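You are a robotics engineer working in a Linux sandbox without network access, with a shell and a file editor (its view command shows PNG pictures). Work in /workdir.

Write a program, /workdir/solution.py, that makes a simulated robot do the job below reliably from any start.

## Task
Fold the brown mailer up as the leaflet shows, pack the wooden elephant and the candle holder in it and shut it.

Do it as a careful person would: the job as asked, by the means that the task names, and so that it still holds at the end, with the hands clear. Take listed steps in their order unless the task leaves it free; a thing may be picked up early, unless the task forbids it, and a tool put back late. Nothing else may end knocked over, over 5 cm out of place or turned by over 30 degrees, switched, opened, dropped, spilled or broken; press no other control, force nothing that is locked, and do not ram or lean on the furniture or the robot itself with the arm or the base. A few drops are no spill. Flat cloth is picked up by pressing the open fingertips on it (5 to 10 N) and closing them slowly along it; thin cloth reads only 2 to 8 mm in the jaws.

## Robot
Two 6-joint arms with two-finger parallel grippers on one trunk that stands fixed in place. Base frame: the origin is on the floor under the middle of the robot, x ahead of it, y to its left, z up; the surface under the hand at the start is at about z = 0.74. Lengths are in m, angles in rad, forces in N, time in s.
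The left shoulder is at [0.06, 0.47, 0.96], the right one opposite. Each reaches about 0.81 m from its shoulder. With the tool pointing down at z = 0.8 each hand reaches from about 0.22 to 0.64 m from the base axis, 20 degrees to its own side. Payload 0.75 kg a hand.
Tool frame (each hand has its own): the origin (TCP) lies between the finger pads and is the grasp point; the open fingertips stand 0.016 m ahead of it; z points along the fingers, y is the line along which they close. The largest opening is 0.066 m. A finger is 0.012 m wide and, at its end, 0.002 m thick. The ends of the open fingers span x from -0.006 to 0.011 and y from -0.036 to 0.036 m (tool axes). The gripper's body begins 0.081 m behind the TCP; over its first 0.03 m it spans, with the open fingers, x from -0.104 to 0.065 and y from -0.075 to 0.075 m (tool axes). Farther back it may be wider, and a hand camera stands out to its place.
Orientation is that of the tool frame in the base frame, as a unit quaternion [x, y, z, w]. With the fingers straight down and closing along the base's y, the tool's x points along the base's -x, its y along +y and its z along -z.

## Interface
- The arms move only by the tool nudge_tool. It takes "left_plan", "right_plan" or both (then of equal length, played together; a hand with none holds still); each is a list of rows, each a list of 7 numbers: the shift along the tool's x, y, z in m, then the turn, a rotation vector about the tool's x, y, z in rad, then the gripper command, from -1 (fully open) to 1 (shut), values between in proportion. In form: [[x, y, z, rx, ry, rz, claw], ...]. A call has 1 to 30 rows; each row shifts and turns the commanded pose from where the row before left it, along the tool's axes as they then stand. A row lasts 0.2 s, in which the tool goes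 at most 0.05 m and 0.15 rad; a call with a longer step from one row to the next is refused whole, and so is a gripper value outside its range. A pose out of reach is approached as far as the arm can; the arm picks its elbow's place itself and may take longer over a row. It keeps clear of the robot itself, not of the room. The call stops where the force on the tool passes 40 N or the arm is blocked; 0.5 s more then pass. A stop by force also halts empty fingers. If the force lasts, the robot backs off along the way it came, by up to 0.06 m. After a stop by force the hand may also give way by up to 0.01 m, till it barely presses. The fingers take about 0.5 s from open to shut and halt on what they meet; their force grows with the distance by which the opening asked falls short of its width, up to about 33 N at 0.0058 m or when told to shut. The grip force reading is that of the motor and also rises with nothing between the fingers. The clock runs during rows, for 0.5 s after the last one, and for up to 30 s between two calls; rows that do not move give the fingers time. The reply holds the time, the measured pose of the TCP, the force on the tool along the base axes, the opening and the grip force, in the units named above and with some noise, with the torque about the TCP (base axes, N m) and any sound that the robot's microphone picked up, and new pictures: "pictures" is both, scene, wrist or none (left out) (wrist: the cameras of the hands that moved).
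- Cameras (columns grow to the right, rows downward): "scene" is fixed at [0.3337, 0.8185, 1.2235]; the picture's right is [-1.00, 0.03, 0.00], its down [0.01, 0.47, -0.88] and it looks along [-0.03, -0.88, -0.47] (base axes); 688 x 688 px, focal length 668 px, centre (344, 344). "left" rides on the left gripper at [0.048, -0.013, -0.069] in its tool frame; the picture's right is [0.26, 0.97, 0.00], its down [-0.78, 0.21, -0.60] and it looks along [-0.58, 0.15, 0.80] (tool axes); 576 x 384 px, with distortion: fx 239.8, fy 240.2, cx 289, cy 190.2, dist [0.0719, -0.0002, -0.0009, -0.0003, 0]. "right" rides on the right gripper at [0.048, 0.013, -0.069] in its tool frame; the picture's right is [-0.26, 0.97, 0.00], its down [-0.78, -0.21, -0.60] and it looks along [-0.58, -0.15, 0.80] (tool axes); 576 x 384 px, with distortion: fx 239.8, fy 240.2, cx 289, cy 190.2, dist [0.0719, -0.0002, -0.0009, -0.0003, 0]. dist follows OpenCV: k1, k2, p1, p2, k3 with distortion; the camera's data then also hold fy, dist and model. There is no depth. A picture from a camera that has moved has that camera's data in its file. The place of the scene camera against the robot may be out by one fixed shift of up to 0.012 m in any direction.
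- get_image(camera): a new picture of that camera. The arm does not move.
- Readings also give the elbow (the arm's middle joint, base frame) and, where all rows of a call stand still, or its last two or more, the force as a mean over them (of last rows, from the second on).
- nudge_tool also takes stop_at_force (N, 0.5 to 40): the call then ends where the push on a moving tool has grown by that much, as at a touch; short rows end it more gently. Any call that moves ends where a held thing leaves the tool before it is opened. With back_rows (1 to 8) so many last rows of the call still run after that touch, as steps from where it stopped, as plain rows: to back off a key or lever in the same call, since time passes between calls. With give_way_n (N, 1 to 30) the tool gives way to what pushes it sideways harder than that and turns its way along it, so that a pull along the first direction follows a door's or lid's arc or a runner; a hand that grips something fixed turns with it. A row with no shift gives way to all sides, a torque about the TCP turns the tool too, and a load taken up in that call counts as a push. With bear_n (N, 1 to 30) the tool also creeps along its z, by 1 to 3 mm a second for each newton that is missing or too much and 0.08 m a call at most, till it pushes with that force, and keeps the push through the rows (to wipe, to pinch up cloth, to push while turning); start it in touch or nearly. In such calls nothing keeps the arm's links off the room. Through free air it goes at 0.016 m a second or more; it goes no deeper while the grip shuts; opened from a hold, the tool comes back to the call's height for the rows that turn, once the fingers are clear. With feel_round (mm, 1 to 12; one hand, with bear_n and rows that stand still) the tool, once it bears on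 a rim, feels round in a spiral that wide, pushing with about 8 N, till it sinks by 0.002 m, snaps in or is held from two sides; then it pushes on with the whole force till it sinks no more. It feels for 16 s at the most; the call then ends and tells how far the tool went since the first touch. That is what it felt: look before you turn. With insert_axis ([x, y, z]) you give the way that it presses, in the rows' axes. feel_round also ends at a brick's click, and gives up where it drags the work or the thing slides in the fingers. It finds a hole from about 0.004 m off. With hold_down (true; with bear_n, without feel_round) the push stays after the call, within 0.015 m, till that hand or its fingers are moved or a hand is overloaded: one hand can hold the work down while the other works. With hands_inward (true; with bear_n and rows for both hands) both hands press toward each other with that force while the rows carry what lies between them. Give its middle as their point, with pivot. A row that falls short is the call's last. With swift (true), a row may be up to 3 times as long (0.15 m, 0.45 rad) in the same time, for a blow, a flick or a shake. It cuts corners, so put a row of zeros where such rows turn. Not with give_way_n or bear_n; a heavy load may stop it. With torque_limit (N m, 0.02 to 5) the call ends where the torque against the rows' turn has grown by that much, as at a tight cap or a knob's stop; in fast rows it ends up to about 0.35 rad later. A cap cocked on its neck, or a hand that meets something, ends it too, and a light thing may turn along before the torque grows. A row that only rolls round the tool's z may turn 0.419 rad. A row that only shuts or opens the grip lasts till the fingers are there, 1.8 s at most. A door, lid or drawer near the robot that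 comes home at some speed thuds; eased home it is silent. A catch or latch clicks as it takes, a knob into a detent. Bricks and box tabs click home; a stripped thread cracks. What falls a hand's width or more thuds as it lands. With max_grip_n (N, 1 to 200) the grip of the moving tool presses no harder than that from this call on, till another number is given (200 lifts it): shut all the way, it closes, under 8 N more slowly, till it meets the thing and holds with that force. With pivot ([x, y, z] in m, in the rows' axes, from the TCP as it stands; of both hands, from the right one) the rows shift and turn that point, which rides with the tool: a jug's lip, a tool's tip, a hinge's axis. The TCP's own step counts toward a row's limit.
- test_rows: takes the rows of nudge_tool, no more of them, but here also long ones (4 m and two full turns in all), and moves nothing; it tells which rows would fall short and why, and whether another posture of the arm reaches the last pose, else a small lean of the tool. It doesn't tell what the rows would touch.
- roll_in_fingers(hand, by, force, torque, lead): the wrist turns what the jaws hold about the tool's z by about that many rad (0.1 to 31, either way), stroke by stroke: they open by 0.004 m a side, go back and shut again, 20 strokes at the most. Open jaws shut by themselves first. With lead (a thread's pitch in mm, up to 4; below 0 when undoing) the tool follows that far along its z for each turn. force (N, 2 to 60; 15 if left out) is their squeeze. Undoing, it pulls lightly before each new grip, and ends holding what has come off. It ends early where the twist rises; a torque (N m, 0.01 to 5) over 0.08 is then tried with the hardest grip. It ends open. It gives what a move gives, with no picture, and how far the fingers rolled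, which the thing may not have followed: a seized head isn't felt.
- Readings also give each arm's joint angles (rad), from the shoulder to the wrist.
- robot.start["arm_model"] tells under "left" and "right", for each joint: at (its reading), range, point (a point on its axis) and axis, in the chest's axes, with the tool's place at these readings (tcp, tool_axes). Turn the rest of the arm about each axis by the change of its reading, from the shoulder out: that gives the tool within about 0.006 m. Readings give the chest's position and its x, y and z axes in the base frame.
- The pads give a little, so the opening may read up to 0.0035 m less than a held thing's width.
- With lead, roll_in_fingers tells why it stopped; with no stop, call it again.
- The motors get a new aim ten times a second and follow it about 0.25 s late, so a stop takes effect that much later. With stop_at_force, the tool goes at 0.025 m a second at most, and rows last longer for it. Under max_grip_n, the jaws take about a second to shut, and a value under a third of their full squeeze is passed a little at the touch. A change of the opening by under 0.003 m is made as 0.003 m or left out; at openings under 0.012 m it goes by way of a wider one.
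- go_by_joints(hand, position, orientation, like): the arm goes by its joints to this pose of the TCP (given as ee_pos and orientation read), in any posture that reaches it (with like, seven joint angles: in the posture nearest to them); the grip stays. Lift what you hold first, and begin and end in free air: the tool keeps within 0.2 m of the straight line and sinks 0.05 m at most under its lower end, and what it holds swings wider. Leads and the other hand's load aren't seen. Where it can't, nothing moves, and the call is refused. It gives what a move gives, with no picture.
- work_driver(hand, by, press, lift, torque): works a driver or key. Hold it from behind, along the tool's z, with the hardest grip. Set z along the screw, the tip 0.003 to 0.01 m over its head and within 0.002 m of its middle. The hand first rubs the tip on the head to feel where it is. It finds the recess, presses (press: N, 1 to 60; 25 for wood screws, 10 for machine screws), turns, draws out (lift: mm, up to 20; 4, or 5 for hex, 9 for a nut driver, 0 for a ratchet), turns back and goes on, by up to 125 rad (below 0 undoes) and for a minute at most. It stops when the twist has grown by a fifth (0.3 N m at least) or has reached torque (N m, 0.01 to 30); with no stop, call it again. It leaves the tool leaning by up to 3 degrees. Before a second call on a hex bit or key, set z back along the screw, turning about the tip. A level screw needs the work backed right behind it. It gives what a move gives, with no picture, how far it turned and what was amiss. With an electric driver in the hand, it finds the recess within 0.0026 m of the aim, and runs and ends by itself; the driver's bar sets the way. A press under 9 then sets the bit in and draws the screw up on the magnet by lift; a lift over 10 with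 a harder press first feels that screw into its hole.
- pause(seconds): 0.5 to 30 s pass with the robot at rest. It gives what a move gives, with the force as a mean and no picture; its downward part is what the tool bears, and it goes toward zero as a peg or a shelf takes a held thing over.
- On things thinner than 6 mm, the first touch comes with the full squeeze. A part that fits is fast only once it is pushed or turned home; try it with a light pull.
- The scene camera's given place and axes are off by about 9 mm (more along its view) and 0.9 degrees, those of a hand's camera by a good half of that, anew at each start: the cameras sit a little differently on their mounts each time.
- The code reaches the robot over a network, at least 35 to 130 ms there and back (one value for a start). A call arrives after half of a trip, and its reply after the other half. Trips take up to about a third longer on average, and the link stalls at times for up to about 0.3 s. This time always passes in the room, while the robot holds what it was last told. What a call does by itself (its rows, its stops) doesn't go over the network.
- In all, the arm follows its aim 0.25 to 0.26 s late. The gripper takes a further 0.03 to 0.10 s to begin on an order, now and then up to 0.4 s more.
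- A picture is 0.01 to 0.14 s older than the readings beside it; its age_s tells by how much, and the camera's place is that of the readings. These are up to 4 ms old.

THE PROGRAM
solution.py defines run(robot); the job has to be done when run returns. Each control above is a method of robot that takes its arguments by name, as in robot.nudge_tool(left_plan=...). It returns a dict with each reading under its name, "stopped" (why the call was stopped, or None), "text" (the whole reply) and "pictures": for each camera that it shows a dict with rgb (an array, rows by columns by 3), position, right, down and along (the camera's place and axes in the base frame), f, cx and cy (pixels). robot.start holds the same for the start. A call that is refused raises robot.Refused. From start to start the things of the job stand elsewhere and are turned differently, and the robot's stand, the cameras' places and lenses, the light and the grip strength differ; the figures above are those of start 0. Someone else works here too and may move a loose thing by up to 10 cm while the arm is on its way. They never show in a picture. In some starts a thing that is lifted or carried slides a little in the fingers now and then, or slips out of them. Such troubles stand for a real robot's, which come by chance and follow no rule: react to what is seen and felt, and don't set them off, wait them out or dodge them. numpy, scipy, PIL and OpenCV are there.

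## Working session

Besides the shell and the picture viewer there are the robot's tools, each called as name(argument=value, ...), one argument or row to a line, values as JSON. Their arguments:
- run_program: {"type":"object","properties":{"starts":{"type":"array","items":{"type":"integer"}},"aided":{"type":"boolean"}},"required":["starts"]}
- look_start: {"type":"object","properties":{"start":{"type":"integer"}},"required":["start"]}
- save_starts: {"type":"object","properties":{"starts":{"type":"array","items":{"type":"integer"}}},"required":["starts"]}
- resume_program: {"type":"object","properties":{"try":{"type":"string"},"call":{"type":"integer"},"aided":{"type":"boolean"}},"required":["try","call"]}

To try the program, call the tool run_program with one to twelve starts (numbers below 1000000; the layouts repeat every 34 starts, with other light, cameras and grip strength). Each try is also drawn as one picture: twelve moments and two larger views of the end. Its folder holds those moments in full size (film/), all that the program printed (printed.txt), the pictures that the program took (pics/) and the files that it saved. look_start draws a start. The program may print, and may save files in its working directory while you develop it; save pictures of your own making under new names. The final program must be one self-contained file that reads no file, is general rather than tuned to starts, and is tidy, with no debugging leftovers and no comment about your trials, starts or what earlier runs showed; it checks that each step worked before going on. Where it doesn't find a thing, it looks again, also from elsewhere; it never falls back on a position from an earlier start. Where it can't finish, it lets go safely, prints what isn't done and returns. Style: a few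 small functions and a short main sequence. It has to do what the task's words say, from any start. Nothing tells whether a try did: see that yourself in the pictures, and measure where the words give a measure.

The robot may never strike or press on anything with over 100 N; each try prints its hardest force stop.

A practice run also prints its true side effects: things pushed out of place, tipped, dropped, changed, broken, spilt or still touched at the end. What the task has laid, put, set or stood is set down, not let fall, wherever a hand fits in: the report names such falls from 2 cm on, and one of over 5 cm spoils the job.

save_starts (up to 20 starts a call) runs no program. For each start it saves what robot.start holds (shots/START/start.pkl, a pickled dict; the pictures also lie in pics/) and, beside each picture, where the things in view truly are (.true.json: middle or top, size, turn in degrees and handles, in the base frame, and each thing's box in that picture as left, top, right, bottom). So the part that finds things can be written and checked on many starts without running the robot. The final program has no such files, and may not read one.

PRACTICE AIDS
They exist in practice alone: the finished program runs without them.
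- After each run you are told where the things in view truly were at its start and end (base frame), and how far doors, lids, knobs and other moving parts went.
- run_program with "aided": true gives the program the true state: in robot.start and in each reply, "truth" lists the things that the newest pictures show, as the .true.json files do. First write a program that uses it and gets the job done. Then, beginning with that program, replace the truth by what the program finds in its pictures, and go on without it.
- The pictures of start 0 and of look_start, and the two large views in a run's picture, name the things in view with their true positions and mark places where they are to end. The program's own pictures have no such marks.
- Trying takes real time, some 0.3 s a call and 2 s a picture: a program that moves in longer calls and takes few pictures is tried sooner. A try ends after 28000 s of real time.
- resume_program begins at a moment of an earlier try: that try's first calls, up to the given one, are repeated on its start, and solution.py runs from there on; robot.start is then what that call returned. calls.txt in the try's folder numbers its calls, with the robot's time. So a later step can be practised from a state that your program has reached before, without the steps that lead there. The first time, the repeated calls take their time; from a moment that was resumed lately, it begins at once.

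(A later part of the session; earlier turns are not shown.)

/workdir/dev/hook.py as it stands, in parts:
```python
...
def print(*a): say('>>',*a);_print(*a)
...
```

View /workdir/pics/end_127s.png

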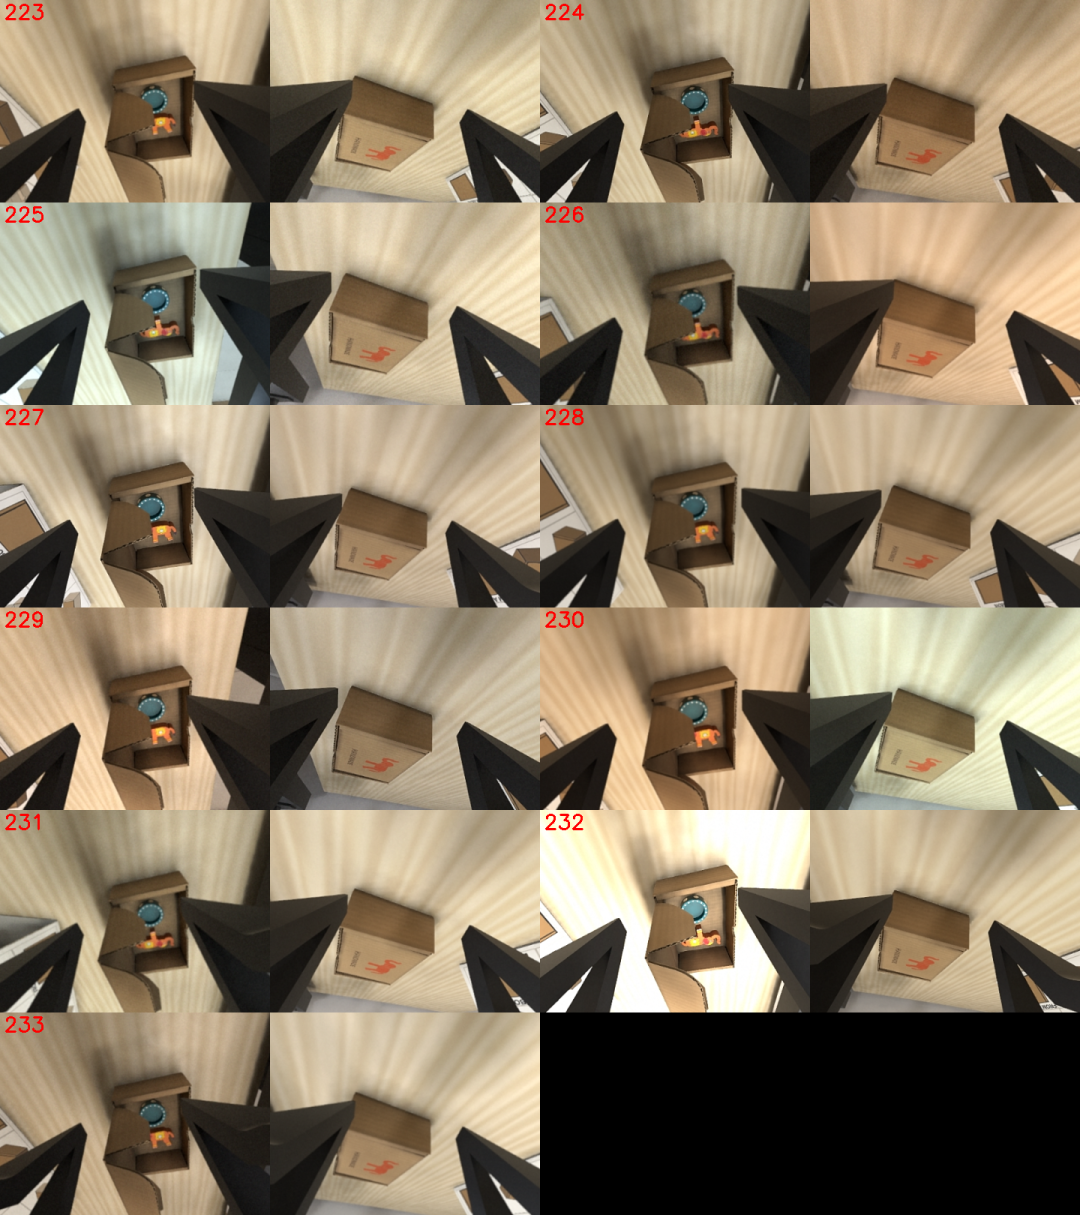

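```bash
cd /workdir && for s in 227 232; do echo == $s; grep -i "stop\|force" runs/127_start$s/calls.txt | grep -v "left the tool" | head -5 | cut -c1-160; done; python - <<'P'
import re,glob,json
for s in (227,232):
    L=[l.split() for l in open(f'/workdir/runs/127_start{s}/calls.txt')]
    print(s,' '.join(f"{l[0]}{l[3][0] if l[3]!='get_image' else 'I'}" for l in L if (440<int(l[0])<560 if s==227 else 600<int(l[0])<680)))
    print([f.split('/')[-1][:-4] for f in sorted(glob.glob(f'/workdir/runs/127_start{s}/pics/*.png'))][-62:-20])
P
```

```text
== 227
== 232
227 441g 442g 443n 444n 445n 446g 447g 448g 449p 450I 451g 452p 453I 454g 455g 456g 457n 458n 459n 460n 461n 462p 463n 464g 465g 466g 467p 468I 469g 470p 471I 472g 473g 474g 475n 476n 477g 478g 479g 480n 481n 482n 483n 484n 485n 486n 487n 488n 489n 490n 491n 492g 493n 494n 495n 496g 497g 498g 499n 500p 501I 502g 503g 504g 505n 506p 507I 508g 509g 510g 511n 512n 513n 514n 515n 516g 517p 518I 519g 520p 521I 522g 523g 524g 525n 526n 527g 528g 529g 530n 531n 532n 533n 534n 535n 536n 537n 538n 539n 540n 541g 542g 543g 544n 545p 546I 547g 548p 549I 550g 551n 552g 553g 554g 555p 556I 557g 558g 559g
['406_right', '409_right', '423_right', '427_right', '434_left', '439_right', '454_left', '457_left', '471_left', '474_left', '488_left', '491_left', '502_left', '506_left', '521_left', '524_left', '556_left', '562_right', '573_left', '576_left', '603_left', '606_left', '613_left', '619_right', '631_right', '634_right', '649_right', '652_right', '673_right', '676_right', '684_left', '689_right', '695_right', '701_right', '710_left', '716_right', '721_right', '727_right', '740_left', '746_right', '751_left', '757_left']
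232 601g 602g 603p 604I 605g 606g 607g 608n 609p 610I 611g 612g 613g 614p 615I 616g 617g 618g 619n 620p 621I 622n 623n 624n 625n 626g 627g 628g 629p 630I 631g 632g 633p 634I 635g 636g 637g 638p 639I 640g 641g 642g 643n 644p 645I 646n 647n 648n 649n 650n 651n 652n 653n 654g 655g 656g 657n 658p 659I 660g 661g 662p 663I 664g 665g 666g 667n 668n 669n 670n 671n 672g 673p 674I 675g 676p 677I 678g 679g
['367_left', '373_right', '388_right', '391_right', '405_right', '408_right', '422_right', '426_right', '433_left', '438_right', '453_left', '456_left', '470_left', '473_left', '487_left', '490_left', '501_left', '505_left', '520_left', '523_left', '551_left', '554_left', '561_left', '567_right', '579_right', '582_right', '597_right', '600_right', '622_right', '625_right', '634_left', '639_right', '644_right', '650_right', '662_left', '669_right', '674_left', '680_left', '689_left', '693_right', '698_left', '704_left']
```

```bash
cd /workdir && python - <<'P'
import cv2,numpy as np
def im(s,n):
    a=cv2.resize(cv2.imread(f'runs/127_start{s}/pics/{n}.png'),None,fx=.6,fy=.6,interpolation=cv2.INTER_AREA);cv2.putText(a,f'{s} {n}',(5,20),0,.55,(0,0,255),2);return a
r1=np.hstack([im(232,n) for n in('662_left','669_right','674_left','680_left')])
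r2=np.hstack([im(232,n) for n in('689_left','693_right','698_left','704_left')])
r3=np.hstack([im(227,n) for n in('521_left','524_left','556_left','562_right')])
cv2.imwrite('pics/stops.png',np.vstack([r1,r2,r3]))
P
```

```text
(no output)
```

View /workdir/pics/stops.png

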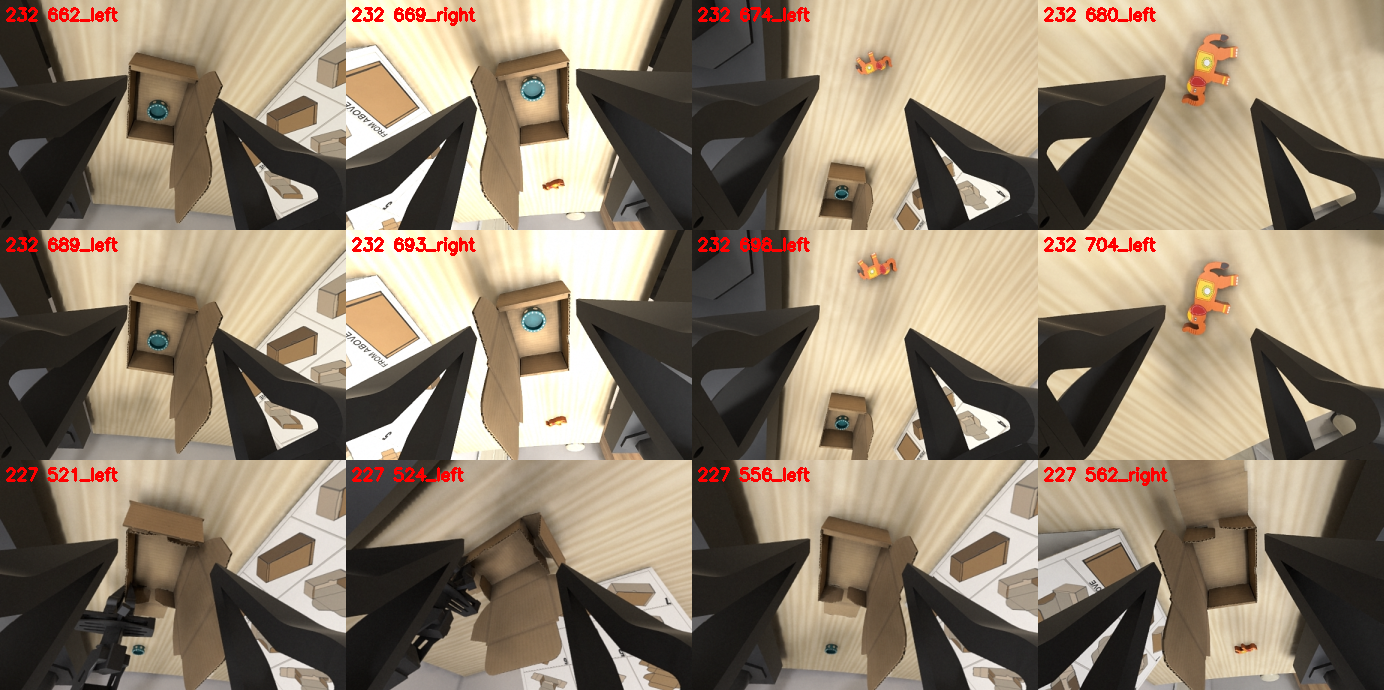

